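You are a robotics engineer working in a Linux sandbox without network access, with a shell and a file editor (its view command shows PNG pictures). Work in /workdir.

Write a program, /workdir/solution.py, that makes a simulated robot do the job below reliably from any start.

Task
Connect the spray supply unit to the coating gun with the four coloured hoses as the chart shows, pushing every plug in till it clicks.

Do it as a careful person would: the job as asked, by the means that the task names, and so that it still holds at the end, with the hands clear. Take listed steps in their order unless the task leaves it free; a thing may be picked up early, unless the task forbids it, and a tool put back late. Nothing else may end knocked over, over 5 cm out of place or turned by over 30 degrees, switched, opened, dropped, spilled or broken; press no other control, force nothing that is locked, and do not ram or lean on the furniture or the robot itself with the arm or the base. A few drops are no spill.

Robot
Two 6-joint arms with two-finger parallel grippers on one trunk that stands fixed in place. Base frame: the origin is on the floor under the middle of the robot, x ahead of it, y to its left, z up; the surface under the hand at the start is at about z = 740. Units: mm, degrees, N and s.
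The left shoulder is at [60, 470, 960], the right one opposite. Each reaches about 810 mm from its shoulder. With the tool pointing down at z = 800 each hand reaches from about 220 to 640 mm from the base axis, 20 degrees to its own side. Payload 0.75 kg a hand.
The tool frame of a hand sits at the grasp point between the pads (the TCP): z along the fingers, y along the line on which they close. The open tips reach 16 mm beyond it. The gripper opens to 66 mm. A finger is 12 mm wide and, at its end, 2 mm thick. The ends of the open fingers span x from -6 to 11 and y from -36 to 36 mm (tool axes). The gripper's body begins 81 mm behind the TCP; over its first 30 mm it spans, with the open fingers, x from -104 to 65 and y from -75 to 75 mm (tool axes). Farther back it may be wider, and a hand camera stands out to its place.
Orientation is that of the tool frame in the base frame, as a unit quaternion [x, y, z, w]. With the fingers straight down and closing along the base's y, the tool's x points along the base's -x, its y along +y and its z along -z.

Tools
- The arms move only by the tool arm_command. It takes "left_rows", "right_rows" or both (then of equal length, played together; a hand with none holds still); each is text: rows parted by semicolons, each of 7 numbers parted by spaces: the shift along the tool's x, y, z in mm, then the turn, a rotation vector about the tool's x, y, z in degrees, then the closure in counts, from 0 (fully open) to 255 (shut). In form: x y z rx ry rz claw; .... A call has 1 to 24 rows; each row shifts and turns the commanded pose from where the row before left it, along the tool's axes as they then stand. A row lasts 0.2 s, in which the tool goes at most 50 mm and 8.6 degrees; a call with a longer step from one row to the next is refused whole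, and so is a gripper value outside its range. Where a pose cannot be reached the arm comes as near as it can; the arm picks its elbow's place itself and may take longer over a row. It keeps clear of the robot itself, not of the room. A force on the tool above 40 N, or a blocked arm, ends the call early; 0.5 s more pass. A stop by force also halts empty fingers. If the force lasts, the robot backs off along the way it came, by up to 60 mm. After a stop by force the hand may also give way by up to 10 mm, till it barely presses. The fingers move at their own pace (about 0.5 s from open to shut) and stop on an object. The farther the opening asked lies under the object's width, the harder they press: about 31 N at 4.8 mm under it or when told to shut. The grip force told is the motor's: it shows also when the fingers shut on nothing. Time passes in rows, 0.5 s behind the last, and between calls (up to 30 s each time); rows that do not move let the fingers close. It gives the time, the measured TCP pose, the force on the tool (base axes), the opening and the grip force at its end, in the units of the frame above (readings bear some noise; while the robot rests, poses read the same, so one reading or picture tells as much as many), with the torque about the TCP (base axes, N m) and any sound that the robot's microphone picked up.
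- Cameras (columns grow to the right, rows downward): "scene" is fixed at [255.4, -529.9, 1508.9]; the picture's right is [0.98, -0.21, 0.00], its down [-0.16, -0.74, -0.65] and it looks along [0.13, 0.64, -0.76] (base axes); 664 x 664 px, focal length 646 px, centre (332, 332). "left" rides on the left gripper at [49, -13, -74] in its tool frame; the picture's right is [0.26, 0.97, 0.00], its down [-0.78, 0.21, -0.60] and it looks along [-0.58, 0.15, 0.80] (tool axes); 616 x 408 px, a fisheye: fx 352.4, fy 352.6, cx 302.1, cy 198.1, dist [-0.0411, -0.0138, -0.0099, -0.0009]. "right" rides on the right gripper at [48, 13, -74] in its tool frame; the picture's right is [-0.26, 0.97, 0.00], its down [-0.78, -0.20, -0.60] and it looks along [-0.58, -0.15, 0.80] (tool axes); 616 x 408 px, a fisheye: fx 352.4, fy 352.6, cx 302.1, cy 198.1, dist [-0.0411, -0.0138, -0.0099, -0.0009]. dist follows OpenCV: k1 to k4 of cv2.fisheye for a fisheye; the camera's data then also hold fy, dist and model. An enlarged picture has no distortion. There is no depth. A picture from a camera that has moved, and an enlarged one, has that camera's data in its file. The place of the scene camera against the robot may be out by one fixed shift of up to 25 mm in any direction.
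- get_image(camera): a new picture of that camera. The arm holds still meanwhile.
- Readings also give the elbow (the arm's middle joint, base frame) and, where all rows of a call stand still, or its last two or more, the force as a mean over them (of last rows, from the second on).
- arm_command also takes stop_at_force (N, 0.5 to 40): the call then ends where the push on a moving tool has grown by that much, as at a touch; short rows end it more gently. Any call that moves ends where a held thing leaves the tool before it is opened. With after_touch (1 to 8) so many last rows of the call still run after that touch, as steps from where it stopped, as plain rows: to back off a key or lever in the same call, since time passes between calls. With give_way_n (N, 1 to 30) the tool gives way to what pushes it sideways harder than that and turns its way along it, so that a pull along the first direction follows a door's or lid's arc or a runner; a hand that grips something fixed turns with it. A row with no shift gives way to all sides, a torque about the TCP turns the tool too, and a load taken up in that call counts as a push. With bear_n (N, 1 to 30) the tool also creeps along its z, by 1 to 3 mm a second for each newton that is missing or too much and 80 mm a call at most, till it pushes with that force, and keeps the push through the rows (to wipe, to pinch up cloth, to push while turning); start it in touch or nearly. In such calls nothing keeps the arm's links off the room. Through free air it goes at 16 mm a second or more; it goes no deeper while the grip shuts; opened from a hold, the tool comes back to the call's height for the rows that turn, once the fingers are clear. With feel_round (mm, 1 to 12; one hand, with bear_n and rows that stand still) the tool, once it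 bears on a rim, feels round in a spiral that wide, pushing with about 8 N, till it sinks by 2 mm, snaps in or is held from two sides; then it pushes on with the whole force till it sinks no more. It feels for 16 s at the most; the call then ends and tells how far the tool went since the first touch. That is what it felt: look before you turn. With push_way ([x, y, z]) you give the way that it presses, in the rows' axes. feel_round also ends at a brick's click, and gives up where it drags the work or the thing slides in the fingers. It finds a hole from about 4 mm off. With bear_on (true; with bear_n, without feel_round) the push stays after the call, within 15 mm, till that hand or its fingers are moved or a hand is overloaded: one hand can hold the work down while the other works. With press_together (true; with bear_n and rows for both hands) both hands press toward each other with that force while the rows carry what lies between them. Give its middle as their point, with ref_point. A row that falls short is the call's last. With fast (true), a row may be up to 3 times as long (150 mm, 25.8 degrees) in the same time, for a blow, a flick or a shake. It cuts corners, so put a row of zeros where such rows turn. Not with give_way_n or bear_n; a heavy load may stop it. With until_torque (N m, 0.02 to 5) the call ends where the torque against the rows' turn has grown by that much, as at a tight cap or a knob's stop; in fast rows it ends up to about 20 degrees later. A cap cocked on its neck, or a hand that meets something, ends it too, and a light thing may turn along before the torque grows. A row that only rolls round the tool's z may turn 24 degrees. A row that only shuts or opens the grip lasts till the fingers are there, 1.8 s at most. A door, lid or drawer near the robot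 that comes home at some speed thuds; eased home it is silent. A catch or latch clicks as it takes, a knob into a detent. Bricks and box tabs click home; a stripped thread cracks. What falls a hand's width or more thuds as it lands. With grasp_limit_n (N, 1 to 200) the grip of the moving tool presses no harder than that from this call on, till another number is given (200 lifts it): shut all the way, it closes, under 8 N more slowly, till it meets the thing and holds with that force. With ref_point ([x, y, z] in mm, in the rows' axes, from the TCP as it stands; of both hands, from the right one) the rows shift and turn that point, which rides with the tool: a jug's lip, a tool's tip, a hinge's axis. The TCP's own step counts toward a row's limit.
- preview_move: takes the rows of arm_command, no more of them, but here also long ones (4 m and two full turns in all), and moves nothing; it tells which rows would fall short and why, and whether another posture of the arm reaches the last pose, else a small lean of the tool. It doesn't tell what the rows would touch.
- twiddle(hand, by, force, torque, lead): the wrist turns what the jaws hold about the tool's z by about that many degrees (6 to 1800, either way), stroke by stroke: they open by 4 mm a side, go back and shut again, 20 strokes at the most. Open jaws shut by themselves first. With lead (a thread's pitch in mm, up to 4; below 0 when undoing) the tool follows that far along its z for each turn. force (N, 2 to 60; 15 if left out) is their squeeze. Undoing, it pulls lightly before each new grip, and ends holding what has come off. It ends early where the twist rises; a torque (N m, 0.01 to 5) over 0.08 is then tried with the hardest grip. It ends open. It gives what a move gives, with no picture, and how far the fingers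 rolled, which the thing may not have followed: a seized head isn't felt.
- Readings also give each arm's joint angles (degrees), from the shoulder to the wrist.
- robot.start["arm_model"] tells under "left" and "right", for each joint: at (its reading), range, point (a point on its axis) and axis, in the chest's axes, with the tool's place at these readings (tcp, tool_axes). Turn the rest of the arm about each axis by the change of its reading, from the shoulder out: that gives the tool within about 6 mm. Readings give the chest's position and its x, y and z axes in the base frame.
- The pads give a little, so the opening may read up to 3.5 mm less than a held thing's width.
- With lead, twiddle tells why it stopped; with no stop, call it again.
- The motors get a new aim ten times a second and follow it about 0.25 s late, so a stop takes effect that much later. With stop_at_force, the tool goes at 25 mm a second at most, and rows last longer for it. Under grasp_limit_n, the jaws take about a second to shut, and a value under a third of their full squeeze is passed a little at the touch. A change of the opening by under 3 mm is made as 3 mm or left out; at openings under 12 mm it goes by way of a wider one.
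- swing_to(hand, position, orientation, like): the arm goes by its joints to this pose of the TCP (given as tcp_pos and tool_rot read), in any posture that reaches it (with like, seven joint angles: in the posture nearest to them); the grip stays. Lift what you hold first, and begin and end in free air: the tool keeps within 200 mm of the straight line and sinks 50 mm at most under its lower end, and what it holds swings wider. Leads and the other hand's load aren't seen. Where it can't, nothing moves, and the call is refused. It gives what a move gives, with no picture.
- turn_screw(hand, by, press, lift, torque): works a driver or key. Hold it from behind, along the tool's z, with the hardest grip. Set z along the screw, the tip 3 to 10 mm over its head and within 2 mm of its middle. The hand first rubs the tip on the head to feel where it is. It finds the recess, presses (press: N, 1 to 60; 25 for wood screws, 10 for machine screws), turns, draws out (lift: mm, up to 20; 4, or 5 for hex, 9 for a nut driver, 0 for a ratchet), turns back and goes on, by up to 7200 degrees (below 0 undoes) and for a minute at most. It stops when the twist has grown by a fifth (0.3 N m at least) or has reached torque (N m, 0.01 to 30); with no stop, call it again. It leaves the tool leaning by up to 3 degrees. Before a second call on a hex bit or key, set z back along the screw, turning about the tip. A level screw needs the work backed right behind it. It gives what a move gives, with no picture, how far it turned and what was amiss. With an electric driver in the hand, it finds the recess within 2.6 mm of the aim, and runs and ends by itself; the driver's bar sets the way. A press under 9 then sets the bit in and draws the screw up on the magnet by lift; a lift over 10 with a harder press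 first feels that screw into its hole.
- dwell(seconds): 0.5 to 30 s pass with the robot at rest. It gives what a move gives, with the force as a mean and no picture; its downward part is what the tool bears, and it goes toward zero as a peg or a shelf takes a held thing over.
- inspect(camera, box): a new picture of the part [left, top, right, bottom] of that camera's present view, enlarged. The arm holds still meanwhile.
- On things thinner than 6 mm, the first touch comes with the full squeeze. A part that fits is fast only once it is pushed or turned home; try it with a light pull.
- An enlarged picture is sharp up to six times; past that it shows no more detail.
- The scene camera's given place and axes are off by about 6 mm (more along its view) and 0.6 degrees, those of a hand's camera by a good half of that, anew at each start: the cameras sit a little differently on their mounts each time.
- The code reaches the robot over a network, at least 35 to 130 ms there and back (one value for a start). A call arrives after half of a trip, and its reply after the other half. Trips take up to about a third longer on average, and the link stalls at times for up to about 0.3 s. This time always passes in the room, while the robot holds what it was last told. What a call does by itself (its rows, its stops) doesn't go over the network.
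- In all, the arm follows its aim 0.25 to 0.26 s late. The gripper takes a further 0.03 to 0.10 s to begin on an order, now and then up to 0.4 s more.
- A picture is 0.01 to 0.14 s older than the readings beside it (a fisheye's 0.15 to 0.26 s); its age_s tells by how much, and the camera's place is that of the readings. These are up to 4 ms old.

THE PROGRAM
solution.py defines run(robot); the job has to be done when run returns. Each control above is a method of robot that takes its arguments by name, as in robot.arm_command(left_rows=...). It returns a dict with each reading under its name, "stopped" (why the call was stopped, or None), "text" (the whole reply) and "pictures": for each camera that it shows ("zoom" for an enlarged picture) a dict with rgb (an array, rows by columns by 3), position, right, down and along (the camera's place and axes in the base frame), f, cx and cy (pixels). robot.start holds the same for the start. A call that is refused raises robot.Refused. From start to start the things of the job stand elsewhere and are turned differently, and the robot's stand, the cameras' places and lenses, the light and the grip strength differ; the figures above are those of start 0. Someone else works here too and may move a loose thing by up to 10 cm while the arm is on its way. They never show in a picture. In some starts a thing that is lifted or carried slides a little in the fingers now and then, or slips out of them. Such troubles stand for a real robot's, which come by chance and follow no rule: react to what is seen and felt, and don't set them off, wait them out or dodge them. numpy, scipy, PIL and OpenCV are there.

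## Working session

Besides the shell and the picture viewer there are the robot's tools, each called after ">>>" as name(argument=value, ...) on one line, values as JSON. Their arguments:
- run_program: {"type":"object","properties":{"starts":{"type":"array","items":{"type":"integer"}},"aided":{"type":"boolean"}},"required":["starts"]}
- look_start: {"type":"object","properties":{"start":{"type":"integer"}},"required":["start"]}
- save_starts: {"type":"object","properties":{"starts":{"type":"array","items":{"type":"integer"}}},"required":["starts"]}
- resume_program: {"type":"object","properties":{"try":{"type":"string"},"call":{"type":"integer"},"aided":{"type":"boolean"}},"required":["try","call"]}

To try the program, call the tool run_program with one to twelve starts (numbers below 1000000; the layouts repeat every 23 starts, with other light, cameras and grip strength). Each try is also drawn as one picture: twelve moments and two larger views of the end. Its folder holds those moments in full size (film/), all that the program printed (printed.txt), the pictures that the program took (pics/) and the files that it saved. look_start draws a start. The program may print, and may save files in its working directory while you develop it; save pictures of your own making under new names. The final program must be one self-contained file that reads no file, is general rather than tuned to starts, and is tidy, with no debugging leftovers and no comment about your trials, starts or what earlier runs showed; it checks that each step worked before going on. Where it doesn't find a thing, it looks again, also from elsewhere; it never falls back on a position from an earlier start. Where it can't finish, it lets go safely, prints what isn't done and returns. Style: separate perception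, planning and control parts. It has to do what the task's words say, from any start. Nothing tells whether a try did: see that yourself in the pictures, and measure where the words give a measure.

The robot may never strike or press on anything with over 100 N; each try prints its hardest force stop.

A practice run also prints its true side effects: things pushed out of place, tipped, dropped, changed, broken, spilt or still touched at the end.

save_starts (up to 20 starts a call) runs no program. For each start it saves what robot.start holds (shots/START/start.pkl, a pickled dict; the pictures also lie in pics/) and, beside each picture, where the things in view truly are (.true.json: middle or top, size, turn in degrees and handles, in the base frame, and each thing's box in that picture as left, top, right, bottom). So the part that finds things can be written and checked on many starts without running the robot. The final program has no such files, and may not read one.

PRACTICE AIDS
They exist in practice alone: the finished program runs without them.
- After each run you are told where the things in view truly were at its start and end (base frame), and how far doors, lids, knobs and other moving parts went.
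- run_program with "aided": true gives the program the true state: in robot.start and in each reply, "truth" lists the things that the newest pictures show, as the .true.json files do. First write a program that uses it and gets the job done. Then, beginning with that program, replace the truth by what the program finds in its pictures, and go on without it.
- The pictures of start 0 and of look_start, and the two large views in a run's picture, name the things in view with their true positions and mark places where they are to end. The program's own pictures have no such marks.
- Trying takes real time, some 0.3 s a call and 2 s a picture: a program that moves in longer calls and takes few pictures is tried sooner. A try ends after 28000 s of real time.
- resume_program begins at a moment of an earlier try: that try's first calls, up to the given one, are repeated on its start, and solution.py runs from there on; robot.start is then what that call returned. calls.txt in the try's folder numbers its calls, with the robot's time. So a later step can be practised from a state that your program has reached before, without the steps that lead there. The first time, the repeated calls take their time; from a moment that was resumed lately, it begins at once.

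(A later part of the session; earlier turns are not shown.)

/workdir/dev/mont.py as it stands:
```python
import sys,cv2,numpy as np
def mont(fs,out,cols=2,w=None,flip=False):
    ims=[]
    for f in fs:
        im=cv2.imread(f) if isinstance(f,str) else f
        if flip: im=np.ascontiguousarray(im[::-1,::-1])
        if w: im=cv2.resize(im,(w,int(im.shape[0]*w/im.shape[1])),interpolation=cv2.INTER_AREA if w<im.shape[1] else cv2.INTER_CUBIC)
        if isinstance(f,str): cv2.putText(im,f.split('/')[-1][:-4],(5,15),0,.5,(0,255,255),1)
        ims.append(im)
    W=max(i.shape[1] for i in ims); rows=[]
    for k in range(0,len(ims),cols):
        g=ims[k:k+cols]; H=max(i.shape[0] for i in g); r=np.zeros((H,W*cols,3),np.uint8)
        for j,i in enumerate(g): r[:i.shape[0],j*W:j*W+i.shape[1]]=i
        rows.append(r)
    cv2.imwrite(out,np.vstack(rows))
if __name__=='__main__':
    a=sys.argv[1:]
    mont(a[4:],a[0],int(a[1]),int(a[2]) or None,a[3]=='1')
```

```bash
cd /workdir; cat parts/10_vision.py
```

```text
# ======================================================================================================
# Perception
# ======================================================================================================

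def ramp(value, low, high):
    return np.clip((value - low) / (high - low), 0, 1)


def sample(image, pixels):
    """The image's values at these pixels, which may come in an array of any shape."""
    flat = pixels.reshape(-1, 2).astype(np.float32)
    padded = np.resize(flat, (len(flat) // 1000 + 1, 1000, 2)) if len(flat) else np.zeros((1, 1, 2), np.float32)
    values = cv2.remap(image, padded, None, cv2.INTER_LINEAR, borderMode=cv2.BORDER_REPLICATE)
    return values.reshape(-1, *image.shape[2:])[:len(flat)].reshape(pixels.shape[:-1] + image.shape[2:])


def hidden_by(planes, eye, points):
    """Whether the line from the eye to each point passes through the convex body inside the planes."""
    normals, offsets = planes
    room = offsets - normals @ eye
    rate = (points - eye) @ normals.T
    at = room / np.where(np.abs(rate) < 1e-9, 1e-9, rate)
    return np.where(rate < 0, at, 0).max(-1).clip(0) < np.where(rate >= 0, at, 1).min(-1).clip(None, 1)


def finger_planes(opening, side, margin):
    """One finger as a wedge, in the tool frame; side is +1 or -1."""
    normals = np.array([[0, 0, 1], [0, -side, 0], [0, side, 0.46], [-1, 0, 0.4], [1, 0, 0.36], [0, 0, -1]], float)
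    tip = [TIP_Z, -opening / 2, opening / 2 + 2 + 0.46 * TIP_Z, 0.4 * TIP_Z - TIP_X[0], 0.36 * TIP_Z + TIP_X[1], 80]
    return normals, np.array(tip) + margin


class View:
    """A picture of a hand camera, with the poses of that camera and of its hand."""

    def __init__(self, picture, hand, mount, opening):
        self.picture, self.hand, self.mount, self.opening = picture, hand, mount, opening
        self.rgb = picture['rgb']
        self.camera = hand @ mount
        self.eye = self.camera.p
        self.focal = np.array([picture['f'], picture.get('fy', picture['f'])])
        self.centre = np.array([picture['cx'], picture['cy']])
        self.bend = np.r_[picture['dist'][::-1], 1] if picture.get('model') == 'fisheye' else None

    def from_hand(self, hand):
        return View(self.picture, hand, self.mount, self.opening)

    def project(self, points):
        local = self.camera.local(points)
        if self.bend is None:
            return local[..., :2] / np.maximum(local[..., 2:], 1) * self.focal + self.centre
        angle = np.minimum(np.arctan2(np.hypot(local[..., :1], local[..., 1:2]), local[..., 2:]), 1.3)
        return unit_vector(local[..., :2]) * angle * np.polyval(self.bend, angle ** 2) * self.focal + self.centre

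    def ray(self, pixels):
        flat = (np.asarray(pixels, float) - self.centre) / self.focal
        angle = radius = np.linalg.norm(flat, axis=-1, keepdims=True)
        if self.bend is None:
            angle = np.arctan(radius)
        else:
            for _ in range(8):
                angle = np.minimum(radius / np.polyval(self.bend, angle ** 2), 1.3)
        return np.concatenate([unit_vector(flat) * np.sin(angle), np.cos(angle)], -1) @ self.camera.R.T

    def at_height(self, pixels, z):
        ray = self.ray(pixels)
        return self.eye + ray * (z - self.eye[2]) / np.minimum(ray[..., 2:], -1e-3)

    def scale(self, point):
        """Pixels to a millimetre at the point."""
        return self.focal[0] / np.linalg.norm(point - self.eye)

    def shows(self, points, boxes=(), margin=1.0):
        """Whether each point is in the picture, and not behind a finger or one of the boxes."""
        pixels = self.project(points)
        seen = ((pixels > 2) & (pixels < np.array(self.rgb.shape[1::-1]) - 3)).all(-1)
        for side in (1, -1):
            seen &= ~hidden_by(finger_planes(self.opening, side, margin), self.mount.p, self.hand.local(points))
        for box in boxes:
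            seen &= ~hidden_by(box.planes(), self.eye, points)
        return seen

    @cached_property
    def tone(self):
        return cv2.GaussianBlur(np.sqrt(self.rgb.astype(np.float32) / 255 + 0.02), (0, 0), 1.0)

    @cached_property
    def goldness(self):
        red, green, blue = cv2.split(cv2.GaussianBlur(self.rgb.astype(np.float32), (0, 0), 0.7))
        return (np.minimum(red, green) - blue) / (green + 20)

    @cached_property
    def colours(self):
        """For each hose colour, how much each pixel looks like it, from 0 to 1. Brass counts as yellow."""
        red, green, blue = cv2.split(cv2.GaussianBlur(self.rgb.astype(np.float32), (0, 0), 0.7))
        maps = {'yellow': ramp(self.goldness, 0.2, 0.42) * ramp(green / (red + 1), 0.45, 0.6),
                'red': ramp((red - np.maximum(green, blue)) / (red + 20), 0.25, 0.42),
                'blue': ramp((blue - np.maximum(green, 1.25 * red)) / (blue + 20), 0.1, 0.25)}
        darkest = np.minimum(np.minimum(red, green), blue)
        tint = 1 - darkest / (np.maximum(np.maximum(red, green), blue) + 1)
        size = int(np.clip(36 * self.focal[0] / (self.eye[2] - TABLE), 15, 401))
        ground = cv2.morphologyEx(darkest, cv2.MORPH_OPEN, np.ones((size, size), np.uint8))
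        ground = np.maximum(ground, 0.75 * np.median(darkest[green > 1.12 * red + 3].tolist() or [80]))
        maps['white'] = ramp(darkest / ground, 1.15, 1.45) * ramp(tint, 0.24, 0.15) * ramp(green / (red + 1), 1.2, 1.1)
        return maps


# ----- Fitting outlines to the edges in a picture

def line(start, end, count):
    """Points along a straight edge, clear of its ends, with their tangents."""
    start, end = np.asarray(start, float), np.asarray(end, float)
    along = np.linspace(0.1, 0.9, count)[:, None]
    return np.hstack([start + along * (end - start), np.tile(unit_vector(end - start), (count, 1))])


def arc(centre, radius, first, second, angles):
    """Points along a circle, with their tangents."""
    cos, sin = np.cos(np.radians(angles))[:, None], np.sin(np.radians(angles))[:, None]
    return np.hstack([centre + radius * (cos * first + sin * second), cos * second - sin * first])


def projected_outline(view, pose, outline):
    pixels = view.project(pose.place(outline[:, :3]))
    along = unit_vector(view.project(pose.place(outline[:, :3] + 0.1 * outline[:, 3:])) - pixels)
    return pixels, along[..., ::-1] * [-1, 1]


def nearest_edges(image, pixels, normals, reach):
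    """How far along each normal the likeliest edge lies, in pixels, and its strength from 0 to 1."""
    steps = np.arange(-reach - 2, reach + 2.01, 0.5)
    tangents = normals[:, None, ::-1] * [1, -1]
    rows = pixels[:, None] + normals[:, None] * steps[:, None]
    values = sum(sample(image, rows + side * tangents) for side in (-2, 0, 2)) / 3
    rise = np.linalg.norm(values[:, 6:] - values[:, :-6], axis=2)
    offsets = (steps[6:] + steps[:-6])[1:-1] / 2
    before, here, after = rise[:, :-2], rise[:, 1:-1], rise[:, 2:]
    strength = ((here >= before) & (here >= after)) * here ** 2 / (here ** 2 + 0.035 ** 2)
    best = np.arange(len(pixels)), (strength * np.exp(-(offsets / reach) ** 2)).argmax(1)
    bend = np.minimum(before[best] - 2 * here[best] + after[best], -1e-6)
    return offsets[best[1]] + np.clip(0.25 * (before[best] - after[best]) / bend, -0.5, 0.5), strength[best]


def fit_outline(view, outline_at, prior, spread, change, reaches):
    """Moves an outline onto the picture's edges.

    The pose is the prior after a change (see Pose.varied) whose parts are expected within spread.
    outline_at(pose) gives the edges that can be seen; reaches tells how far to look in each round, in mm.
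    Returns the pose and the share of the outline that lies on edges.
    """
    change, spread = np.array(change, float), np.array(spread, float)
    scale = view.scale(prior.p)
    support = 0.0
    for reach in np.maximum(np.array(reaches) * scale, 1.5):
        outline = outline_at(prior.varied(change))
        if len(outline) < 12:
            return prior, 0.0
        pixels, normals = projected_outline(view, prior.varied(change), outline)
        offsets, strength = nearest_edges(view.tone, pixels, normals, reach)
        targets = pixels + normals * offsets[:, None]
        noise = max(reach / 4, 0.5)
        for _ in range(4):
            trials = prior.varied(change + np.vstack([np.zeros(6), 0.01 * np.eye(6)]))
            misses = ((view.project(trials.place(outline[:, :3])) - targets) * normals).sum(-1) / noise
            slopes = (misses[1:] - misses[0]) / 0.01
            weights = 0.5 * strength / (1 + misses[0] ** 2)
            change -= np.linalg.solve((slopes * weights) @ slopes.T + np.diag(spread ** -2),
                                      (slopes * weights) @ misses[0] + change / spread ** 2)
        support = np.mean(strength * np.exp(-(misses[0] * noise / max(0.15 * scale, 1.0)) ** 2))
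    return prior.varied(change), support


# ----- The camera's place on the hand

def fingertip_outline(opening, side):
    """The edges of the fingertips that the camera sees; it sits on the side -side of the tool's y."""
    (front, back), half = TIP_X, opening / 2
    edges = [line((back, side * half, TIP_Z), (back + 6.3, side * half, TIP_Z - 20), 10),
             line((back, -side * (half + 1), TIP_Z), (back + 4.4, -side * (half + 2.4), TIP_Z - 14), 10)]
    for y in (half, -half):
        edges += [line((back, y, TIP_Z), (front, y, TIP_Z), 8),
                  line((front, y, TIP_Z), (front - 2.8, y, TIP_Z - 14), 10)]
    return np.vstack(edges)


def measure_mount(views):
    """The camera's true pose in the tool frame, from where the open fingertips show in the views."""
    mount = views[0].mount
    outline = fingertip_outline(views[0].opening, -np.sign(mount.p[1]))
    own = [View(view.picture, Pose(np.zeros(3)), mount, view.opening) for view in views]
    shifts = grid(*[np.arange(-9, 9.1, 0.75)] * 3)
    normals = projected_outline(own[0], own[0].hand, outline)[1]
    pixels = own[0].project(outline[:, :3] + shifts[:, None])
    score = 0
    for view in own:
        rise = np.linalg.norm(sample(view.tone, pixels + 2 * normals) - sample(view.tone, pixels - 2 * normals), axis=-1)
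        score = score + (rise / (rise + 0.05)).mean(1)
    start = np.r_[shifts[score.argmax()], 0, 0, 0]
    fits = [fit_outline(view, lambda pose: outline, view.hand, [4, 4, 4, 0.01, 0.01, 0.01], start, [1, 0.7, 0.5])
            for view in own]
    best = max(support for _, support in fits)
    return mount.shifted(-np.median([pose.p for pose, support in fits if support > 0.8 * best], axis=0))


# ----- Sockets

def find_rings(view, centre, half_size, hidden=None):
    """The brass rings of the sockets, as points in the upright plane through centre, the clearest first."""
    ys, zs = (np.arange(-half, half + 0.1) for half in half_size)
    points = centre + grid([0], ys, zs).reshape(len(ys), len(zs), 3)
    seen = view.shows(points) if hidden is None else view.shows(points) & ~hidden(points)
    pixels = view.project(points)
    gold, light = sample(view.goldness, pixels).clip(0, 0.6), sample(view.tone[..., 0], pixels)
    radius = np.hypot(*np.mgrid[-18:19, -18:19])

    def mean(image, inner, outer):
        kernel = ((radius >= inner) & (radius <= outer)).astype(np.float32)
        share, total = (cv2.filter2D(part.astype(np.float32), -1, kernel / kernel.sum(), borderType=cv2.BORDER_CONSTANT)
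                        for part in (seen, image * seen))
        return total / np.maximum(share, 1e-3), share

    (hole, hole_seen), (ring, ring_seen) = mean(light, 0, 2.3), mean(light, 5.5, 9)
    score = (mean(gold, 5.5, 9)[0] - mean(gold, 14, 17)[0]) * (0.4 + ramp(hole / (ring + 0.01), 1, 0.5)) * (hole < 0.97 * ring)
    score = (score * (hole_seen > 0.5) * (ring_seen > 0.5)).astype(np.float32)
    peaks = (score > 0.11) & (score == cv2.dilate(score, np.ones((25, 25), np.uint8)))
    return points[peaks][np.argsort(-score[peaks])]


def fit_ring(view, guess, range_spread=6.0, hidden=None):
    """The middle of a socket's ring, ranged by its size, and how well the ring's outline fits."""
    circles = np.vstack([arc(np.zeros(3), RING_RADIUS, Y_AXIS, Z_AXIS, np.arange(0, 360, 5.0)),
                         arc(np.zeros(3), HOLE_RADIUS, Y_AXIS, Z_AXIS, np.arange(0, 360, 20.0))])
    ray = unit_vector(guess - view.eye)
    across = unit_vector(np.cross(Z_AXIS, ray))
    prior = Pose(guess, np.c_[ray, across, np.cross(ray, across)])
    circles = np.hstack([circles[:, :3] @ prior.R, circles[:, 3:] @ prior.R])

    def outline_at(pose):
        points = pose.place(circles[:, :3])
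        seen = view.shows(points, margin=0.7)
        return circles[seen if hidden is None else seen & ~hidden(points)]

    pose, support = fit_outline(view, outline_at, prior, [range_spread, 4, 4, 1, 1, 1], np.zeros(6), [2, 1.2, 0.7, 0.4])
    return pose.p, support


# ----- Plugs

def lying(place, heading):
    return Pose(np.array(place, float), turn([0, 0, heading]))


def plug_match(view, colour, poses, boxes=()):
    """How well the picture's colours fit a plug in each of a stack of poses, from about 0 to 1."""
    axis, sight = poses.R[:, :, 0], unit_vector(poses.p - view.eye)
    side = np.cross(axis, sight)
    sin = np.linalg.norm(side, axis=1, keepdims=True).clip(0.25)
    side, bulge = side / sin, np.sqrt(1 - sin ** 2) / sin
    from_behind = (axis * sight).sum(1, keepdims=True) > 0

    def seen_as(name, along, across):
        along = np.broadcast_to(along, (len(axis), np.shape(along)[-1]))
        points = (poses.p[:, None, None] + along[:, :, None, None] * axis[:, None, None]
                  + np.array(across)[:, None] * side[:, None, None]).reshape(len(axis), -1, 3)
        seen = view.shows(points, boxes, margin=0.5)
        values = sample(view.colours[name], view.project(points))
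        return ((values * seen).sum(1) + 0.3) / (seen.sum(1) + 0.6), seen.mean(1)

    front = HEX_HALF + 6.5 * bulge
    rear = np.where(from_behind, -HEX_HALF + 7.5 * bulge, -HEX_HALF - 6.5 * bulge)
    body, shown = seen_as(colour, rear + 2 + np.linspace(0, 1, 6) * (front - rear - 4), [-5.5, -2.5, 0, 2.5, 5.5])
    beside = seen_as(colour, np.linspace(-9, 11, 5), [-11.5, -10, 10, 11.5])[0]
    ahead = seen_as(colour, front + np.array([2.5, 5]) / sin, [-6, -4.5, 4.5, 6])[0]
    neck = seen_as(colour, np.minimum(rear, -HEX_HALF - 5 * bulge) - [5, 8], [-8.5, -7.5, 7.5, 8.5])[0]
    ferrule = seen_as('yellow', np.minimum(rear, -HEX_HALF + 3 * bulge) - [2.5, 4.5, 6.5], [-2.5, 0, 2.5])[0]
    return (body * (0.55 + 0.45 * ferrule) - 0.4 * beside - 0.3 * ahead - 0.1 * neck) * ramp(shown, 0.3, 0.7)


def best_match(view, colour, prior, spread, boxes=(), rounds=5):
    """Narrows a random search round the prior. Returns the best change (see Pose.varied) and its match."""
    rng = np.random.default_rng(0)
    spread = np.array(spread, float)
    middle, width = np.zeros(6), spread
    for _ in range(rounds):
        changes = middle + width * rng.standard_normal((300, 6))
        scores = plug_match(view, colour, prior.varied(changes), boxes) - 0.01 * ((changes / spread) ** 2).sum(1)
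        elite = changes[np.argsort(-scores)[:25]]
        middle, width = elite.mean(0), elite.std(0) + 0.08 * spread
    return middle, plug_match(view, colour, prior.varied(middle[None]), boxes)[0]


def find_plugs(view, colour, boxes):
    """The plugs of this colour that lie on the table, roughly: (pose, match), the clearest first."""
    thickness = cv2.distanceTransform((view.colours[colour] > 0.5).astype(np.uint8), cv2.DIST_L2, 5)
    thickness = cv2.GaussianBlur(thickness, (0, 0), 1.5)
    pixels = np.argwhere((thickness > 2) & (thickness == cv2.dilate(thickness, np.ones((7, 7), np.uint8))))
    places = view.at_height(pixels[:, ::-1], TABLE + HEX_RADIUS)
    ranges = np.linalg.norm(places - view.eye, axis=1)
    radii = thickness[tuple(pixels.T)] * ranges / view.focal[0]
    likely = (radii > 4.6) & (radii < 15) & (ranges < 2 * (view.eye[2] - TABLE) + 60) & view.shows(places, boxes)
    starts = grid([-4, 0, 4], [-4, 0, 4], [0], np.arange(0, 360, 15), [0], [0])
    found, tried = [], []
    for place in places[likely][np.argsort(-radii[likely])]:
        if len(tried) == 10 or any(np.linalg.norm(place - other) < 12 for other in tried):
            continue
        tried.append(place)
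        scores = plug_match(view, colour, Pose(place).varied(starts), boxes)
        if scores.max() > 0.3:
            prior = Pose(place).varied(starts[scores.argmax()])
            change, match = best_match(view, colour, prior, [4, 3, 0.5, 10, 1, 0.1], boxes, rounds=4)
            found.append((prior.varied(change), match))
    found.sort(key=lambda plug: -plug[1])
    return [(pose, match) for k, (pose, match) in enumerate(found)
            if match > 0.55 and all(np.linalg.norm(pose.p - other.p) > 25 for other, _ in found[:k])]


def plug_outline(view, pose):
    """The edges of the hexagon and of the ferrule's end that the view shows."""
    eye = pose.local(view.eye)
    angles = np.radians(np.arange(0, 360, 60))
    corners = HEX_RADIUS * np.c_[0 * angles, np.sin(angles), np.cos(angles)]
    middles = (corners + np.roll(corners, -1, 0)) / 2
    facing = ((eye - middles) * middles).sum(1) > 0
    half = HEX_HALF * X_AXIS
    edges = []
    for k, corner in enumerate(corners):
        if facing[k] or facing[k - 1]:
            edges.append(line(corner - half, corner + half, 12))
        if facing[k]:
            edges += [line(corner + end, corners[(k + 1) % 6] + end, 7) for end in (half, -half)]
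    up = unit_vector(eye * [0, 1, 1])
    edges.append(arc(-(PLUG_HALF - 0.4) * X_AXIS, FERRULE_END, up, np.cross(X_AXIS, up), np.linspace(-70, 70, 10)))
    edges = np.vstack(edges)
    return edges[view.shows(pose.place(edges[:, :3]), margin=0.4)]


def fit_plug(view, colour, prior, spread, boxes=()):
    """The exact pose of a plug near the prior, how well its edges fit and how well its colours do."""
    spread = np.r_[spread, 1e3]
    rough = best_match(view, colour, prior, np.r_[spread[:5], 0.1], boxes)[0]
    fits = []
    for start, roll in itertools.product((rough[:5], np.zeros(5)), (0, 15, 30, 45)):
        pose, support = fit_outline(view, lambda at: plug_outline(view, at), prior, spread, np.r_[start, roll],
                                    [2.5, 2, 1.4, 1, 0.6, 0.4])
        fits.append((pose, support, plug_match(view, colour, pose.varied(np.zeros((1, 6))), boxes)[0]))
    return max(fits, key=lambda fit: fit[1] + 0.5 * fit[2])
```

```bash
cd /workdir; cat parts/12_bench.py parts/20_plan.py
```

```text
def clutter(view, colour, plug, boxes):
    """What else lies round a plug: points on the tops of the other hoses and plugs."""
    steps = np.arange(-64, 64.1, 1.0)
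    level = lying([*plug.p[:2], plug.p[2] - 3], plug.heading)
    local = grid(steps, steps, [0]).reshape(len(steps), len(steps), 3)
    points = level.place(local)
    body = Box(np.array([-PLUG_HALF, -HEX_RADIUS, -HEX_RADIUS]), np.array([PLUG_HALF, HEX_RADIUS, HEX_RADIUS]))
    seen = view.shows(points, boxes) & ~hidden_by(body.planes(1.0), plug.local(view.eye), plug.local(points))
    own_hose = (local[..., 0] < -15) & (np.abs(local[..., 1]) < 3 - 0.2 * local[..., 0])
    pixels = view.project(points)
    found = []
    for name, image in view.colours.items():
        covered = (sample(image, pixels) > 0.6) & seen & ~(own_hose & (name == colour))
        inside = cv2.distanceTransform(covered.astype(np.uint8), cv2.DIST_L2, 3)
        thick = cv2.dilate((inside > 6).astype(np.uint8), np.ones((9, 9), np.uint8))
        top = np.where(thick, np.minimum(6 + 2 * inside, 15), np.minimum(3 + 2 * inside, 7)) - 4.5
        found.append((points + top[..., None] * Z_AXIS)[::2, ::2][inside[::2, ::2] > 1.2])
    return np.vstack(found)


def socket_row(view, unit):
    """The longest row of the unit's sockets in the view, from left to right. The supply unit has the light face."""
    ahead = np.array([view.eye[0] + 250, view.eye[1], SOCKET_Z])
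    pixels = view.project(find_rings(view, ahead, (300, 130)))
    rings = []
    for ring in sorted(view.at_height(pixels, SOCKET_Z), key=lambda point: -point[1]):
        light, beside = (np.median(sample(view.tone[..., 1], view.project(ring + grid([0], ys, [-2, 0, 2]))))
                         for ys in ([-7, 7], [-20, 20]))
        if (beside > 0.88 * light) == (unit == 'supply'):
            rings.append(ring)
    rows = []
    for ring in rings:
        row = next((row for row in rows if abs(row[-1][1] - ring[1] - SOCKET_PITCH) < 6
                    and abs(row[-1][0] - ring[0]) < 11), None)
        if row is None:
            rows.append([ring])
        else:
            row.append(ring)
    return np.array(max(rows, key=len, default=[]))


class Bench:
    """Where the two units stand, and how each hand truly lies against its readings."""

    def __init__(self):
        self.middles = {}
        self.errors = {side: Pose(np.zeros(3)) for side in ('left', 'right')}
        self.sightings = []

    def socket(self, unit, index):
        return np.array([*self.middles[unit], SOCKET_Z]) + (1.5 - index) * SOCKET_PITCH * Y_AXIS

    def true_pose(self, side, read):
        return Pose(read.p + self.errors[side].p, self.errors[side].R @ read.R)

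    def read_pose(self, side, true):
        return Pose(true.p - self.errors[side].p, self.errors[side].R.T @ true.R)

    def boxes(self):
        boxes = []
        for unit, (x, y) in self.middles.items():
            for set_back, height in ((0, UNIT_HEIGHT[unit]), UNIT_TOP_LOAD[unit]):
                boxes.append(Box(np.array([x + set_back, y - UNIT_HALF_WIDTH + set_back, TABLE - 50]),
                                 np.array([x + UNIT_DEPTH, y + UNIT_HALF_WIDTH - set_back, TABLE + height])))
        return boxes

    def add_row(self, side, view, unit, row):
        """Takes in a whole row of sockets as a hand saw it, and fits everything anew."""
        self.middles.setdefault(unit, row.mean(0)[:2])
        sockets = [(unit, index) for index in range(len(row))]
        self.sightings.append((side, view, self.read_pose(side, view.hand), sockets, view.project(row)))
        units = list(self.middles)

        def misses(values):
            for side_, error in zip(self.errors, values[:12].reshape(2, 6)):
                self.errors[side_] = Pose(error[:3], turn(error[3:]))
            self.middles = dict(zip(units, values[12:].reshape(-1, 2)))
            parts = [values[:12] / np.tile([4, 4, 4, 4, 4, 6], 2)]
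            for side_, seen, read, names, pixels in self.sightings:
                moved = seen.from_hand(self.true_pose(side_, read))
                parts.append((moved.project(np.array([self.socket(*name) for name in names])) - pixels).ravel() / 1.5)
            return np.concatenate(parts)

        misses(least_squares(misses, np.r_[np.zeros(12), np.ravel([self.middles[name] for name in units])]).x)


# ======================================================================================================
# Planning
# ======================================================================================================

def tool_axes(yaw, pitch, roll=0.0):
    """The tool's orientation. At yaw 0 a held plug points ahead; pitch leans the fingertips that way."""
    angles = np.stack(np.broadcast_arrays(yaw, roll, np.negative(pitch)), -1)
    return Rotation.from_euler('ZXY', angles, degrees=True).as_matrix() * [-1, 1, -1]


class Chain:
    """The joints of one arm."""
    MOVING = [0, 1, 3, 4, 5, 6]
    MARGIN = np.array([8, 5, 8, 8, 8, 4])
    LONGEST_REACH = 580.0  # from the shoulder to the wrist; farther out, friction swamps the force reading
    HAND_LENGTH = 200.0

    def __init__(self, start, side):
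        model = start['arm_model'][side]
        chest = Pose(np.array(start['chest position'], float), np.array(start['chest axes'], float).T)
        self.side = side
        self.outward = 1 if side == 'left' else -1
        self.rest = np.array(model['at'], float)[self.MOVING]
        self.limits = np.array(model['range'], float)[self.MOVING]
        self.points = chest.place(np.array(model['point'], float)[self.MOVING])
        self.axes = unit_vector(np.array(model['axis'], float)[self.MOVING] @ chest.R.T)
        self.tool = chest @ Pose(np.array(model['tcp'], float),
                                 Rotation.from_matrix(np.transpose(model['tool_axes'])).as_matrix())
        self.shoulder = np.array([60, self.outward * 470, 960.0])

    def forward(self, joints):
        """The tool's pose, and how it changes with each joint."""
        link, axes, points = Pose(np.zeros(3)), [], []
        for axis, point, angle in zip(self.axes, self.points, np.radians(joints - self.rest)):
            axes.append(link.R @ axis)
            points.append(link.place(point))
            swing = cv2.Rodrigues(axis * angle)[0]
            link = link @ Pose(point - swing @ point, swing)
        tool = link @ self.tool
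        return tool, np.hstack([np.cross(axes, tool.p - np.array(points)), self.HAND_LENGTH * np.array(axes)]).T

    def solve(self, pose, joints):
        """The joint angles for a pose, nearest to the given ones, and by how much they miss it."""
        for _ in range(25):
            tool, slopes = self.forward(joints)
            error = np.r_[pose.p - tool.p, self.HAND_LENGTH * cv2.Rodrigues(pose.R @ tool.R.T)[0].ravel()]
            miss = np.linalg.norm(error)
            if miss < 0.01:
                break
            step = slopes.T @ np.linalg.solve(slopes @ slopes.T + min(4 * miss, 400) * np.eye(6), error)
            joints = joints + np.degrees(step) * min(1, 0.3 / np.abs(step).max())
        return joints, miss

    def angles(self, pose):
        """Yaw, pitch and roll of the tool, with the yaw in the range that this wrist can turn through."""
        yaw, roll, pitch = Rotation.from_matrix(pose.R * [-1, 1, -1]).as_euler('ZXY', degrees=True)
        lowest = -180 - 40 * self.outward
        return np.array([(yaw - lowest) % 360 + lowest, -pitch, roll])

    def between(self, start, end, stride):
        """Poses from start to end, at most a stride and 7 degrees apart."""
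        first, last = self.angles(start), self.angles(end)
        count = int(max(np.linalg.norm(end.p - start.p) / stride, np.abs(last - first).sum() / 7)) + 1
        return [Pose(start.p + (end.p - start.p) * part, tool_axes(*(first + (last - first) * part)))
                for part in np.arange(1, count + 1) / count]

    def stretch(self, pose):
        return np.linalg.norm(pose.p - self.HAND_LENGTH * pose.R[..., 2] - self.shoulder, axis=-1)

    def reaches(self, pose):
        if self.stretch(pose) > self.LONGEST_REACH:
            return False
        joints = self.rest
        for waypoint in self.between(self.tool, pose, 1e3)[::-6][::-1]:
            joints, miss = self.solve(waypoint, joints)
        return miss < 1 and np.all((joints > self.limits[:, 0] + self.MARGIN) & (joints < self.limits[:, 1] - self.MARGIN))


def hand_points(opening):
    """Points on the fingers, the rail, the camera and the motor, in the tool frame."""
    parts = [grid([-26, 0, 26], np.linspace(-76, 76, 17), [-72, -102]),
             grid([-45, -70, -95, -120], [-30, 0, 30], [-90, -140]),
             grid([45, 68], [-28, 0, 28], [-68, -100]),
             grid([-42, 42], [-42, 42], [-130, -165, -200])]
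    for height in (0, 4, 9, 16, 24, 34, 44, 54, 64, 74):
        rise = min(height, 64)
        outer = opening / 2 + 2 + min(0.44 * height, 25)
        parts.append(grid(np.linspace(TIP_X[0] - 1 - 0.38 * rise, TIP_X[1] + 1 + 0.34 * rise, 3),
                          [-outer, -opening / 2, opening / 2, outer], [TIP_Z - height]))
    return np.vstack(parts)


def clearance(hands, opening, boxes):
    """How far the hand stays from the boxes, in each of a stack of poses. Errors grow from the tips up."""
    points = hand_points(opening)
    doubt = 0.03 * (TIP_Z - points[:, 2])
    return np.min([(box.distance(hands.place(points)) - doubt).min(-1) for box in boxes], axis=0)


def stacked(poses):
    return Pose(np.array([pose.p for pose in poses]), np.array([pose.R for pose in poses]))


def route(chain, start, goal, opening, boxes):
    """Waypoints from start to goal: straight if they are close, otherwise up, over and down."""
    wanted = min(12, clearance(stacked([start, goal]), opening, boxes).min() - 1)
    near = np.linalg.norm(goal.p - start.p) < 60 and np.abs(chain.angles(goal) - chain.angles(start)).max() < 30
    for height in [0] * int(near) + [TABLE + 100, TABLE + 130, TABLE + 160]:
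        ends = [end.shifted(-unit_vector(end.R[:, 2] - Z_AXIS) * 1.03 * max(height - end.p[2], 0)) for end in (start, goal)]
        stops = [start, *ends, goal]
        path = [pose for a, b in zip(stops, stops[1:]) for pose in chain.between(a, b, 12)]
        if clearance(stacked(path), opening, boxes).min() >= wanted:
            break
    return [stop for stop, last in zip(stops[1:], stops) if stop is goal or np.linalg.norm(stop.p - last.p) > 1]


def seated(socket):
    """The pose of a plug that is home in the socket."""
    return Pose(socket - HEX_HALF * X_AXIS)


def plug_box(socket):
    return Box(socket - [HEX_HALF + PLUG_HALF, HEX_RADIUS, HEX_RADIUS], socket + [0, HEX_RADIUS, HEX_RADIUS])


@dataclass(frozen=True)
class Grasp:
    """A way to take a lying plug: by its hexagon, or by its hose right behind the ferrule."""
    skew: float
    pitch: float
    roll: float
    along: float
    opening: float

    @property
    def on_hose(self):
        return self.along < -PLUG_HALF

    @property
    def hand(self):
        """The hand's pose in the plug's frame, with the fingertips as low as the table lets them."""
        axes = tool_axes(self.skew, self.pitch, self.roll)
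        pad = np.array([np.mean(TIP_X), 0, TIP_Z])
        corners = grid(TIP_X, [-self.opening / 2 - 1, self.opening / 2 + 1], [TIP_Z]) - pad
        depth = ((corners @ axes.T)[:, 2].min() + 6.2 + min(abs(self.roll) / 15, 1.2)) / -axes[2, 2]
        return Pose(self.along * X_AXIS - axes @ (pad - depth * Z_AXIS), axes)

    @property
    def depth(self):
        return TIP_Z - self.hand.local(self.along * X_AXIS)[2]


def either_way(*values):
    return sorted({sign * value for value in values for sign in (1, -1)})


PLUGGING_GRASPS = [Grasp(*values) for values in itertools.product(
    either_way(0, 10, 20), (22, 15, 30, 38), either_way(0, 10, 18), (-3, -7, 2), (28, 22))]
SHIFTING_GRASPS = [Grasp(*values) for values in itertools.chain(
    itertools.product((0, 15, -15, 180), either_way(0, 15), either_way(0, 15, 25), either_way(0, 7), (26, 22)),
    itertools.product((0, 15, -15, 180), either_way(0, 15), either_way(0, 20, 30, 38), (-31,), (15,)))]


def grasp_costs(grasps, plug, obstacles, boxes):
    """The hand's pose for each grasp, and a cost that grows with the risk of missing or of touching something."""
    level = lying(plug.p, plug.heading)
    hands = level @ stacked([grasp.hand for grasp in grasps])
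    costs = np.array([abs(grasp.skew) % 180 * (0.3 if grasp.opening < 25 else 0.12) + 0.08 * abs(grasp.roll)
                      + 0.8 * max(3 - grasp.depth, 0) ** 2 + (grasp.opening < 25) + 2 * (grasp.skew == 180)
                      + 3 * grasp.on_hose for grasp in grasps])
    openings = np.array([grasp.opening for grasp in grasps])
    for opening in set(openings):
        some = openings == opening
        chosen = Pose(hands.p[some], hands.R[some])
        room = clearance(chosen, opening, boxes)
        costs[some] += 0.25 * np.clip(7 - room, 0, None) ** 2
        local = np.einsum('gpi,gij->gpj', obstacles - chosen.p[:, None], chosen.R)
        local[..., 1] = np.abs(local[..., 1])
        normals, offsets = (np.delete(part, 1, 0) for part in finger_planes(opening, 1, 1.0))
        costs[some] += 0.5 * (offsets - local @ normals.T).min(-1, initial=3).clip(0).sum(1)
    return hands, costs


def plugging_pose(grip, socket, roll, short=0.0):
    """The hand's pose that holds the plug in the socket, or so much short of it; grip is the hand in the plug's frame."""
    return (seated(socket) @ Pose(np.zeros(3), turn([roll, 0, 0])) @ grip).shifted(-short * X_AXIS)


def best_roll(chain, grip, socket, boxes):
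    """The roll about the plug's axis that suits the arm best for plugging, and its cost."""
    upright = -chain.angles(grip)[2]
    leans = np.arange(-40, 41, 5.0)
    hands = stacked([plugging_pose(grip, socket, upright + lean) for lean in leans])
    stretch = chain.stretch(hands)
    costs = (0.0015 * leans ** 2 + 0.05 * np.clip(stretch - 520, 0, None) + 100 * (stretch > chain.LONGEST_REACH - 5)
             + 0.25 * np.clip(5 - clearance(hands, 24, boxes), 0, None) ** 2)
    return upright + leans[costs.argmin()], costs.min()


@dataclass(frozen=True, eq=False)
class Plan:
    side: str
    grasp: Grasp
    cost: float
    plugs_in: bool


def first_reachable(chain, bench, grasps, hands, costs, plugs_in):
    for k in np.argsort(costs)[:150]:
        if costs[k] > 60:
            break
        hand = bench.read_pose(chain.side, Pose(hands.p[k], hands.R[k]))
        if chain.reaches(hand) and chain.reaches(hand.shifted(-70 * hand.R[:, 2])):
            return Plan(chain.side, grasps[k], costs[k], plugs_in)
    return None


def plan_plugging(chain, bench, plug, obstacles, socket, boxes):
    """The best grasp with which this arm can take the plug and push it into the socket, if there is one."""
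    hands, costs = grasp_costs(PLUGGING_GRASPS, plug, obstacles, boxes)
    plugging = {}
    for k, grasp in enumerate(PLUGGING_GRASPS):
        key = grasp.pitch, grasp.along
        if key not in plugging:
            plugging[key] = best_roll(chain, replace(grasp, skew=0, roll=0).hand, socket, boxes)[1]
        costs[k] += plugging[key] + 0.06 * abs(grasp.pitch - 22) + 0.15 * abs(grasp.along + 3)
    costs += 0.03 * np.clip(chain.stretch(hands) - 530, 0, None) + 100 * (chain.stretch(hands) > chain.LONGEST_REACH)
    return first_reachable(chain, bench, PLUGGING_GRASPS, hands, costs, True)


def plan_shifting(chain, bench, plug, obstacles, boxes):
    """The best grasp with which this arm can move the plug to a better place, if there is one."""
    hands, costs = grasp_costs(SHIFTING_GRASPS, plug, obstacles, boxes)
    costs += [0.05 * abs(grasp.pitch) + 0.1 * abs(grasp.along) * (not grasp.on_hose) for grasp in SHIFTING_GRASPS]
    costs += 0.03 * np.clip(chain.stretch(hands) - 530, 0, None) + 100 * (chain.stretch(hands) > chain.LONGEST_REACH)
    return first_reachable(chain, bench, SHIFTING_GRASPS, hands, costs, False)
```

```bash
cd /workdir; cat dev/h.py dev/lay.py; cat dev/base.py
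```

```text
"""dev helpers: load the parts as one namespace"""
import sys,glob,pickle,json,time
sys.path.insert(0,'/workdir/dev')
for _f in sorted(glob.glob('/workdir/parts/[0-8]*.py')): exec(compile(open(_f).read(),_f,'exec'),globals())
from mont import mont
np.set_printoptions(suppress=True,precision=2,linewidth=220)
def rpose(rep,side): return Pose(np.array(rep[side+'_tcp_pos'],float),Rotation.from_quat(rep[side+'_tool_rot']).as_matrix())
def campose(d): return Pose(np.array(d['position'],float),Rotation.from_matrix(np.array([d['right'],d['down'],d['along']]).T).as_matrix())
def start(s): return pickle.load(open(f'/workdir/shots/{s}/start.pkl','rb'))
def sview(st,side):
    h=rpose(st,side); d=st['pictures'][side]; return View(d,h,h.inverse()@campose(d),st[side+'_opening'])
def dots(im,uv,col=(255,0,255),r=1.3):
    for u in np.reshape(uv,(-1,2)):
        if np.abs(u).max()<5000: cv2.circle(im,(int(round(u[0]*16)),int(round(u[1]*16))),int(r*16),col,-1,cv2.LINE_AA,4)
    return im
def bgr(v): return v.rgb[...,::-1].copy()
from h import *
LAY={0:(506,350),1:(506,250),2:(456,300),3:(506,350),4:(506,400),5:(456,400),6:(456,350),7:(456,300),8:(506,300),9:(456,300),10:(506,450),11:(556,350),12:(556,350),13:(506,350),14:(456,400),15:(506,250),16:(456,400),17:(506,250),18:(506,300),19:(456,300),20:(456,250),21:(506,300),22:(506,350)}
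WIRE={'blue':(0,2),'yellow':(1,0),'red':(2,3),'white':(3,1)}
def truebench(s):
    X,Y=LAY[s%23]; b=Bench(); b.middles={'supply':np.array([X+.5,Y-104.5]),'gun':np.array([X+.5,Y-350.])}; return b
def trueplugs(s):
    th={}
    for f in glob.glob(f'/workdir/shots/{s}/pics/*.true.json'):
        for o in json.load(open(f))['things']:
            if 'plug' in o['name']: th[(o['name'].split()[0],tuple(o['centre']))]=o
    out=[]
    for (c,p),o in th.items():
        h=(o['yaw']+90+90)%180-90   # -90..90
        h=h if (np.sin(np.radians(h))>0)==(p[1]>100) else h+180
        out.append((c,lying(p,(h+180)%360-180)))
    return out
if __name__=='__main__':
  for s in range(23):
    st=start(s); b=truebench(s); ch={k:Chain(st,k) for k in ('left','right')}; row=[]
    for c,p in sorted(trueplugs(s),key=lambda t:(t[1].p[1]<100,t[0])):
        u='supply' if p.p[1]>100 else 'gun'; so=b.socket(u,WIRE[c][u=='gun'])
        pl=[plan_plugging(k,b,p,np.zeros((0,3)),so,b.boxes()) for k in ch.values()]; pl=min([x for x in pl if x],key=lambda x:x.cost,default=None)
        f=lambda x:'%s(%d,%d,%d,%d)%.0f'%(x.side[0].upper(),x.grasp.skew,x.grasp.pitch,x.grasp.roll,x.grasp.along,x.cost) if x else 'NONE'
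        t=c[0]+':'+f(pl)
        if pl is None or pl.cost>10:
            q=[plan_shifting(k,b,p,np.zeros((0,3)),b.boxes()) for k in ch.values()]; t+='>'+f(min([x for x in q if x],key=lambda x:x.cost,default=None))
        row.append(t)
    print(s,' '.join(row))
import pickle, time
from scipy.optimize import least_squares
np.set_printoptions(suppress=True, linewidth=200, precision=2)
def tool_rot(yaw, pitch, roll=0):
    return Rot.from_euler('ZXY', [yaw, roll, -pitch], degrees=True).as_matrix() @ np.diag([-1.0, 1.0, -1.0])
LOG=[]
UP=np.radians([.2,.64,.65,.15,.2,.15]); DN=np.radians([-.2,-1.7,-.4,-.15,-.25,-.15])
class Arm:
    def __init__(s, robot, side):
        s.r, s.side = robot, side; s.K=Kin(robot.start,side)
        s.read(robot.start); s.p,s.R=s.pm.copy(),s.Rm.copy(); s.claw=0; s.qc=s.q.copy()
        s.up,s.dn=UP.copy(),DN.copy()
    def read(s,rep):
        s.rep=rep
        s.pm = np.array(rep[s.side + '_tcp_pos']); s.Rm = Rot.from_quat(rep[s.side + '_tool_rot']).as_matrix()
        s.q,_=s.K.ik(s.pm,s.Rm,np.radians(np.array(rep[s.side+'_joint angles'])[Kin.J]))
    def go(s, p, R=None, step=40, still=1, say=True, **kw):
        p = np.array(p, float)
        if R is None: R=s.R
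        rv = Rot.from_matrix(s.R.T @ R).as_rotvec()
        n = max(1, int(np.ceil(max(np.linalg.norm(p - s.p) / step, np.degrees(np.linalg.norm(rv)) / 8))))
        rows = []; Rk = s.R
        for k in range(n):
            d = Rk.T @ (p - s.p) / n
            rows.append(' '.join('%.3f' % v for v in [*d, *np.degrees(rv / n)]) + ' %d' % s.claw)
            Rk = Rk @ Rot.from_rotvec(rv / n).as_matrix()
        rows += ['0 0 0 0 0 0 %d' % s.claw] * still
        rep = s.r.arm_command(**{s.side + '_rows': ';'.join(rows)}, **kw)
        s.p, s.R = p, R; s.read(rep); s.qc,e=s.K.ik(p,R,s.q)
        if say: print(s.side[0], 'cmd',p, 'pm', s.pm, 'lag', np.degrees(s.qc-s.q), 'F',rep[s.side + '_force'], 'open',rep[s.side+'_opening'],rep[s.side+'_gripper_force'], rep['t'], rep['stopped'] or '')
        LOG.append((s.side,p,R,{k:v for k,v in rep.items() if k not in('pictures','truth')}))
        return rep
    def settle(s,p,R,tries=3,tol=1.0,step=40):
        p=np.array(p,float)
        for k in range(tries):
            qt,e=s.K.ik(p,R,s.q); dq=qt-s.q; q0=s.q.copy()
            lag=np.where(dq>0,s.up,s.dn); small=np.abs(dq)<np.radians(.06)
            lag=np.where(small,np.clip(s.qc-s.q,s.dn*.7+s.up*.3,s.dn*.3+s.up*.7),lag)
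            pc,Rc,_=s.K.fk(qt+lag); s.go(pc,Rc,step=step,say=False)
            mv=s.q-q0; l=s.qc-s.q
            s.up=np.where(mv>np.radians(.1),.5*s.up+.5*l,s.up); s.dn=np.where(mv<-np.radians(.1),.5*s.dn+.5*l,s.dn)
            err=s.pm-p; print('  settle',s.side[0],p,'err',err,Rot.from_matrix(s.Rm@R.T).as_rotvec(degrees=True),'lag',np.degrees(l),s.rep[s.side+'_force'],s.rep['stopped'] or '')
            if np.linalg.norm(err)<tol: break
    def grip(s,claw,n=3,**kw):
        s.claw=claw; return s.go(s.p,still=n,**kw)
    def pic(s,box=None):
        r=s.r.get_image(camera=s.side) if box is None else s.r.inspect(camera=s.side,box=box)
        d=r['pictures'][s.side if box is None else 'zoom']
        LOG.append(('pic',s.side,{k:v for k,v in d.items()},{k:v for k,v in s.rep.items() if k not in('pictures','truth')},r.get('truth')))
        return Cam(d)
```

View /workdir/start0/pics/000_scene.png

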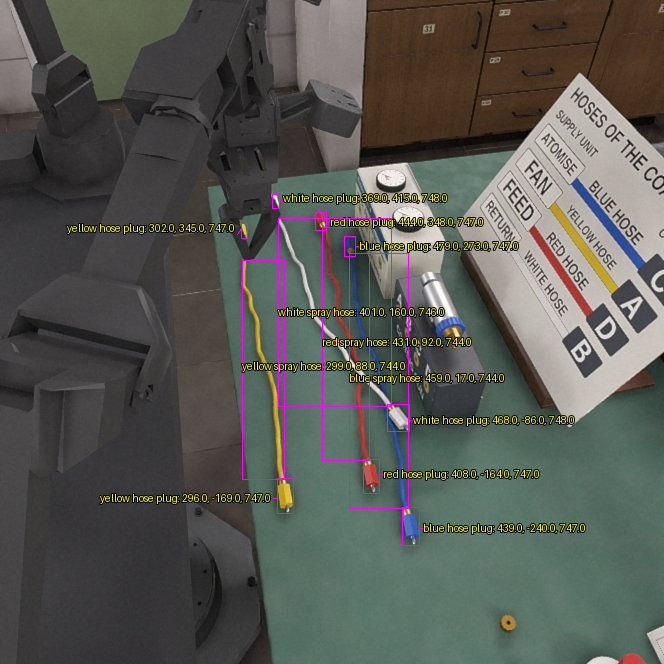

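```bash
cd /workdir; ls runs/*/ | head -100; ls runs/007_start0/pics runs/009_start0/pics runs/006_start0/pics | head -120; cat dev/mont.py; cat dev/t3.py; cat dev/expc.py
```

```text
runs/002_start1/:
pics

runs/004_start0/:
calls.txt
film
film.png
out.txt
pics
printed.txt
solution.py

runs/005_start0/:
calls.txt
film
film.png
log.pkl
pics
printed.txt
solution.py

runs/006_start0/:
calls.txt
film
film.png
log.pkl
pics
printed.txt
solution.py

runs/006_start23/:
calls.txt
film
film.png
log.pkl
pics
printed.txt
solution.py

runs/007_start0/:
calls.txt
film
film.png
log.pkl
pics
printed.txt
solution.py

runs/008_start0/:
calls.txt
film
film.png
log.pkl
pics
printed.txt
solution.py

runs/009_start0/:
calls.txt
film
film.png
log.pkl
pics
printed.txt
solution.py

runs/010_start0/:
calls.txt
film
film.png
log.pkl
pics
printed.txt
solution.py

runs/011_start0/:
calls.txt
film
film.png
log.pkl
pics
printed.txt
solution.py

runs/012_start0/:
calls.txt
film
film.png
log.pkl
pics
printed.txt
solution.py
runs/006_start0/pics:
000_left.json
000_left.png
000_right.json
000_right.png
000_scene.json
000_scene.png
003_left.json
003_left.png
007_left.json
007_left.png
010_left.json
010_left.png
014_left.json
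014_left.png
017_left.json
017_left.png
021_left.json
021_left.png
024_left.json
024_left.png
028_left.json
028_left.png
031_left.json
031_left.png
034_left.json
034_left.png
035_zoom.json
035_zoom.png
038_left.json
038_left.png
043_left.json
043_left.png
046_left.json
046_left.png
050_right.json
050_right.png
053_right.json
053_right.png
057_right.json
057_right.png
060_right.json
060_right.png
064_right.json
064_right.png
067_right.json
067_right.png
070_right.json
070_right.png
072_right.json
072_right.png
074_right.json
074_right.png
076_right.json
076_right.png
079_right.json
079_right.png
081_right.json
081_right.png

runs/007_start0/pics:
000_left.json
000_left.png
000_right.json
000_right.png
000_scene.json
000_scene.png
002_left.json
002_left.png
003_zoom.json
003_zoom.png
006_left.json
006_left.png
007_zoom.json
007_zoom.png
012_left.json
012_left.png
015_left.json
015_left.png
018_left.json
018_left.png
021_left.json
021_left.png
023_left.json
023_left.png
024_zoom.json
024_zoom.png
026_left.json
026_left.png
030_left.json
030_left.png
031_zoom.json
031_zoom.png
033_right.json
033_right.png
034_zoom.json
034_zoom.png
038_left.json
038_left.png
041_left.json
041_left.png
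042_zoom.json
042_zoom.png
043_zoom.json
043_zoom.png

runs/009_start0/pics:
045_zoom.json
045_zoom.png
047_left.json
047_left.png
050_left.json
050_left.png
054_left.json
054_left.png
057_left.json
057_left.png
059_left.json
059_left.png
061_left.json
import sys,cv2,numpy as np
def mont(fs,out,cols=2,w=None,flip=False):
    ims=[]
    for f in fs:
        im=cv2.imread(f) if isinstance(f,str) else f
        if flip: im=np.ascontiguousarray(im[::-1,::-1])
        if w: im=cv2.resize(im,(w,int(im.shape[0]*w/im.shape[1])),interpolation=cv2.INTER_AREA if w<im.shape[1] else cv2.INTER_CUBIC)
        if isinstance(f,str): cv2.putText(im,f.split('/')[-1][:-4],(5,15),0,.5,(0,255,255),1)
        ims.append(im)
    W=max(i.shape[1] for i in ims); rows=[]
    for k in range(0,len(ims),cols):
        g=ims[k:k+cols]; H=max(i.shape[0] for i in g); r=np.zeros((H,W*cols,3),np.uint8)
        for j,i in enumerate(g): r[:i.shape[0],j*W:j*W+i.shape[1]]=i
        rows.append(r)
    cv2.imwrite(out,np.vstack(rows))
if __name__=='__main__':
    a=sys.argv[1:]
    mont(a[4:],a[0],int(a[1]),int(a[2]) or None,a[3]=='1')
from h import *
for s in range(25):
    st=start(s)
    for side in ['left','right']:
        v=sview(st,side); m=measure_mount([v]); v=View(v.picture,v.hand,m,v.opening)
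        th=[o for o in json.load(open(f'shots/{s}/pics/000_{side}.true.json'))['things'] if 'plug' in o['name'] and 'box' in o]
        X=np.array([o['centre'] for o in th]); b=np.array([o['box'] for o in th],float); uv=(b[:,:2]+b[:,2:])/2-.5
        def mk(x): return View(v.picture,Pose(v.hand.p+x[:3],turn(x[3:])@v.hand.R),m,v.opening)
        sol=least_squares(lambda x:np.r_[(mk(x).project(X)-uv).ravel(),x[:3]/5,x[3:]/4],np.zeros(6),loss='soft_l1'); w=mk(sol.x)
        rg=find_rings(w,np.array([510,100,SOCKET_Z]),(500,130)); P=w.at_height(w.project(rg),SOCKET_Z)
        print(s,side[0],' '.join('%.0f,%.0f'%tuple(p[:2]) for p in sorted(P.tolist(),key=lambda p:-p[1])),end=' | ' if side=='left' else '\n')
def plug(rep,name='yellow hose plug'):
    t=rep['truth']
    if isinstance(t,dict): t=t.get('things',t)
    c=[o for o in t if o['name']==name]
    o=min(c,key=lambda o:abs(o['centre'][1]-270)); return o
def notes(r): return [l for l in r['text'].split('\n') if not l.startswith(('left','right','chest','t:','stops so'))]
def begin(robot):
    st=pickle.load(open('/workdir/shots/0/start.pkl','rb'))
    for k in st:
        if k not in robot.start: robot.start[k]=st[k]
    rep=robot.dwell(seconds=.5); robot.start.update({k:v for k,v in rep.items()})
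    L=Arm(robot,'left'); L.claw=255
    def look():
        r=robot.get_image(camera='left'); o=plug(r); print('   plug',o['centre'],o['yaw'],o['tilt']); return o
    return L,look
```

```bash
cd /workdir; R=runs/007_start0/pics; python3 dev/mont.py tmp/m.png 3 500 1 $R/002_left.png $R/003_zoom.png $R/006_left.png $R/007_zoom.png $R/023_left.png $R/024_zoom.png $R/030_left.png $R/031_zoom.png $R/041_left.png $R/042_zoom.png $R/043_zoom.png runs/009_start0/pics/045_zoom.png; cat $R/024_zoom.json; cat runs/007_start0/calls.txt | cut -c1-200 | head -50
```

```text
{"position": [298.3, 266.1, 857.5], "right": [-0.9831, -0.1654, -0.078], "down": [-0.1615, 0.5858, 0.7942], "along": [-0.0858, 0.7934, -0.6026], "f": 1050.1, "cx": 279.2, "cy": 610.2, "age_s": 0.183}1 3.0 s arm_command
2 3.1 s get_image
3 3.2 s inspect
4 6.4 s arm_command
5 6.5 s get_image
6 6.5 s inspect
7 8.1 s arm_command
8 11.3 s arm_command
9 12.3 s arm_command
10 12.4 s get_image
11 13.6 s arm_command
12 14.6 s arm_command
13 14.7 s get_image
14 15.7 s arm_command
15 16.6 s arm_command
16 16.7 s get_image
17 17.6 s arm_command
18 17.7 s get_image
19 18.9 s arm_command
20 19.0 s get_image
21 19.1 s inspect
22 21.5 s arm_command
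23 21.6 s get_image
24 23.1 s arm_command
25 24.1 s arm_command
26 24.2 s get_image
27 24.3 s inspect
28 27.3 s arm_command
29 27.4 s get_image
30 27.5 s inspect
31 28.5 s arm_command
32 29.5 s arm_command
33 29.6 s get_image
34 30.6 s arm_command
35 31.5 s arm_command
36 31.6 s get_image
37 31.7 s inspect
38 31.8 s inspect
```

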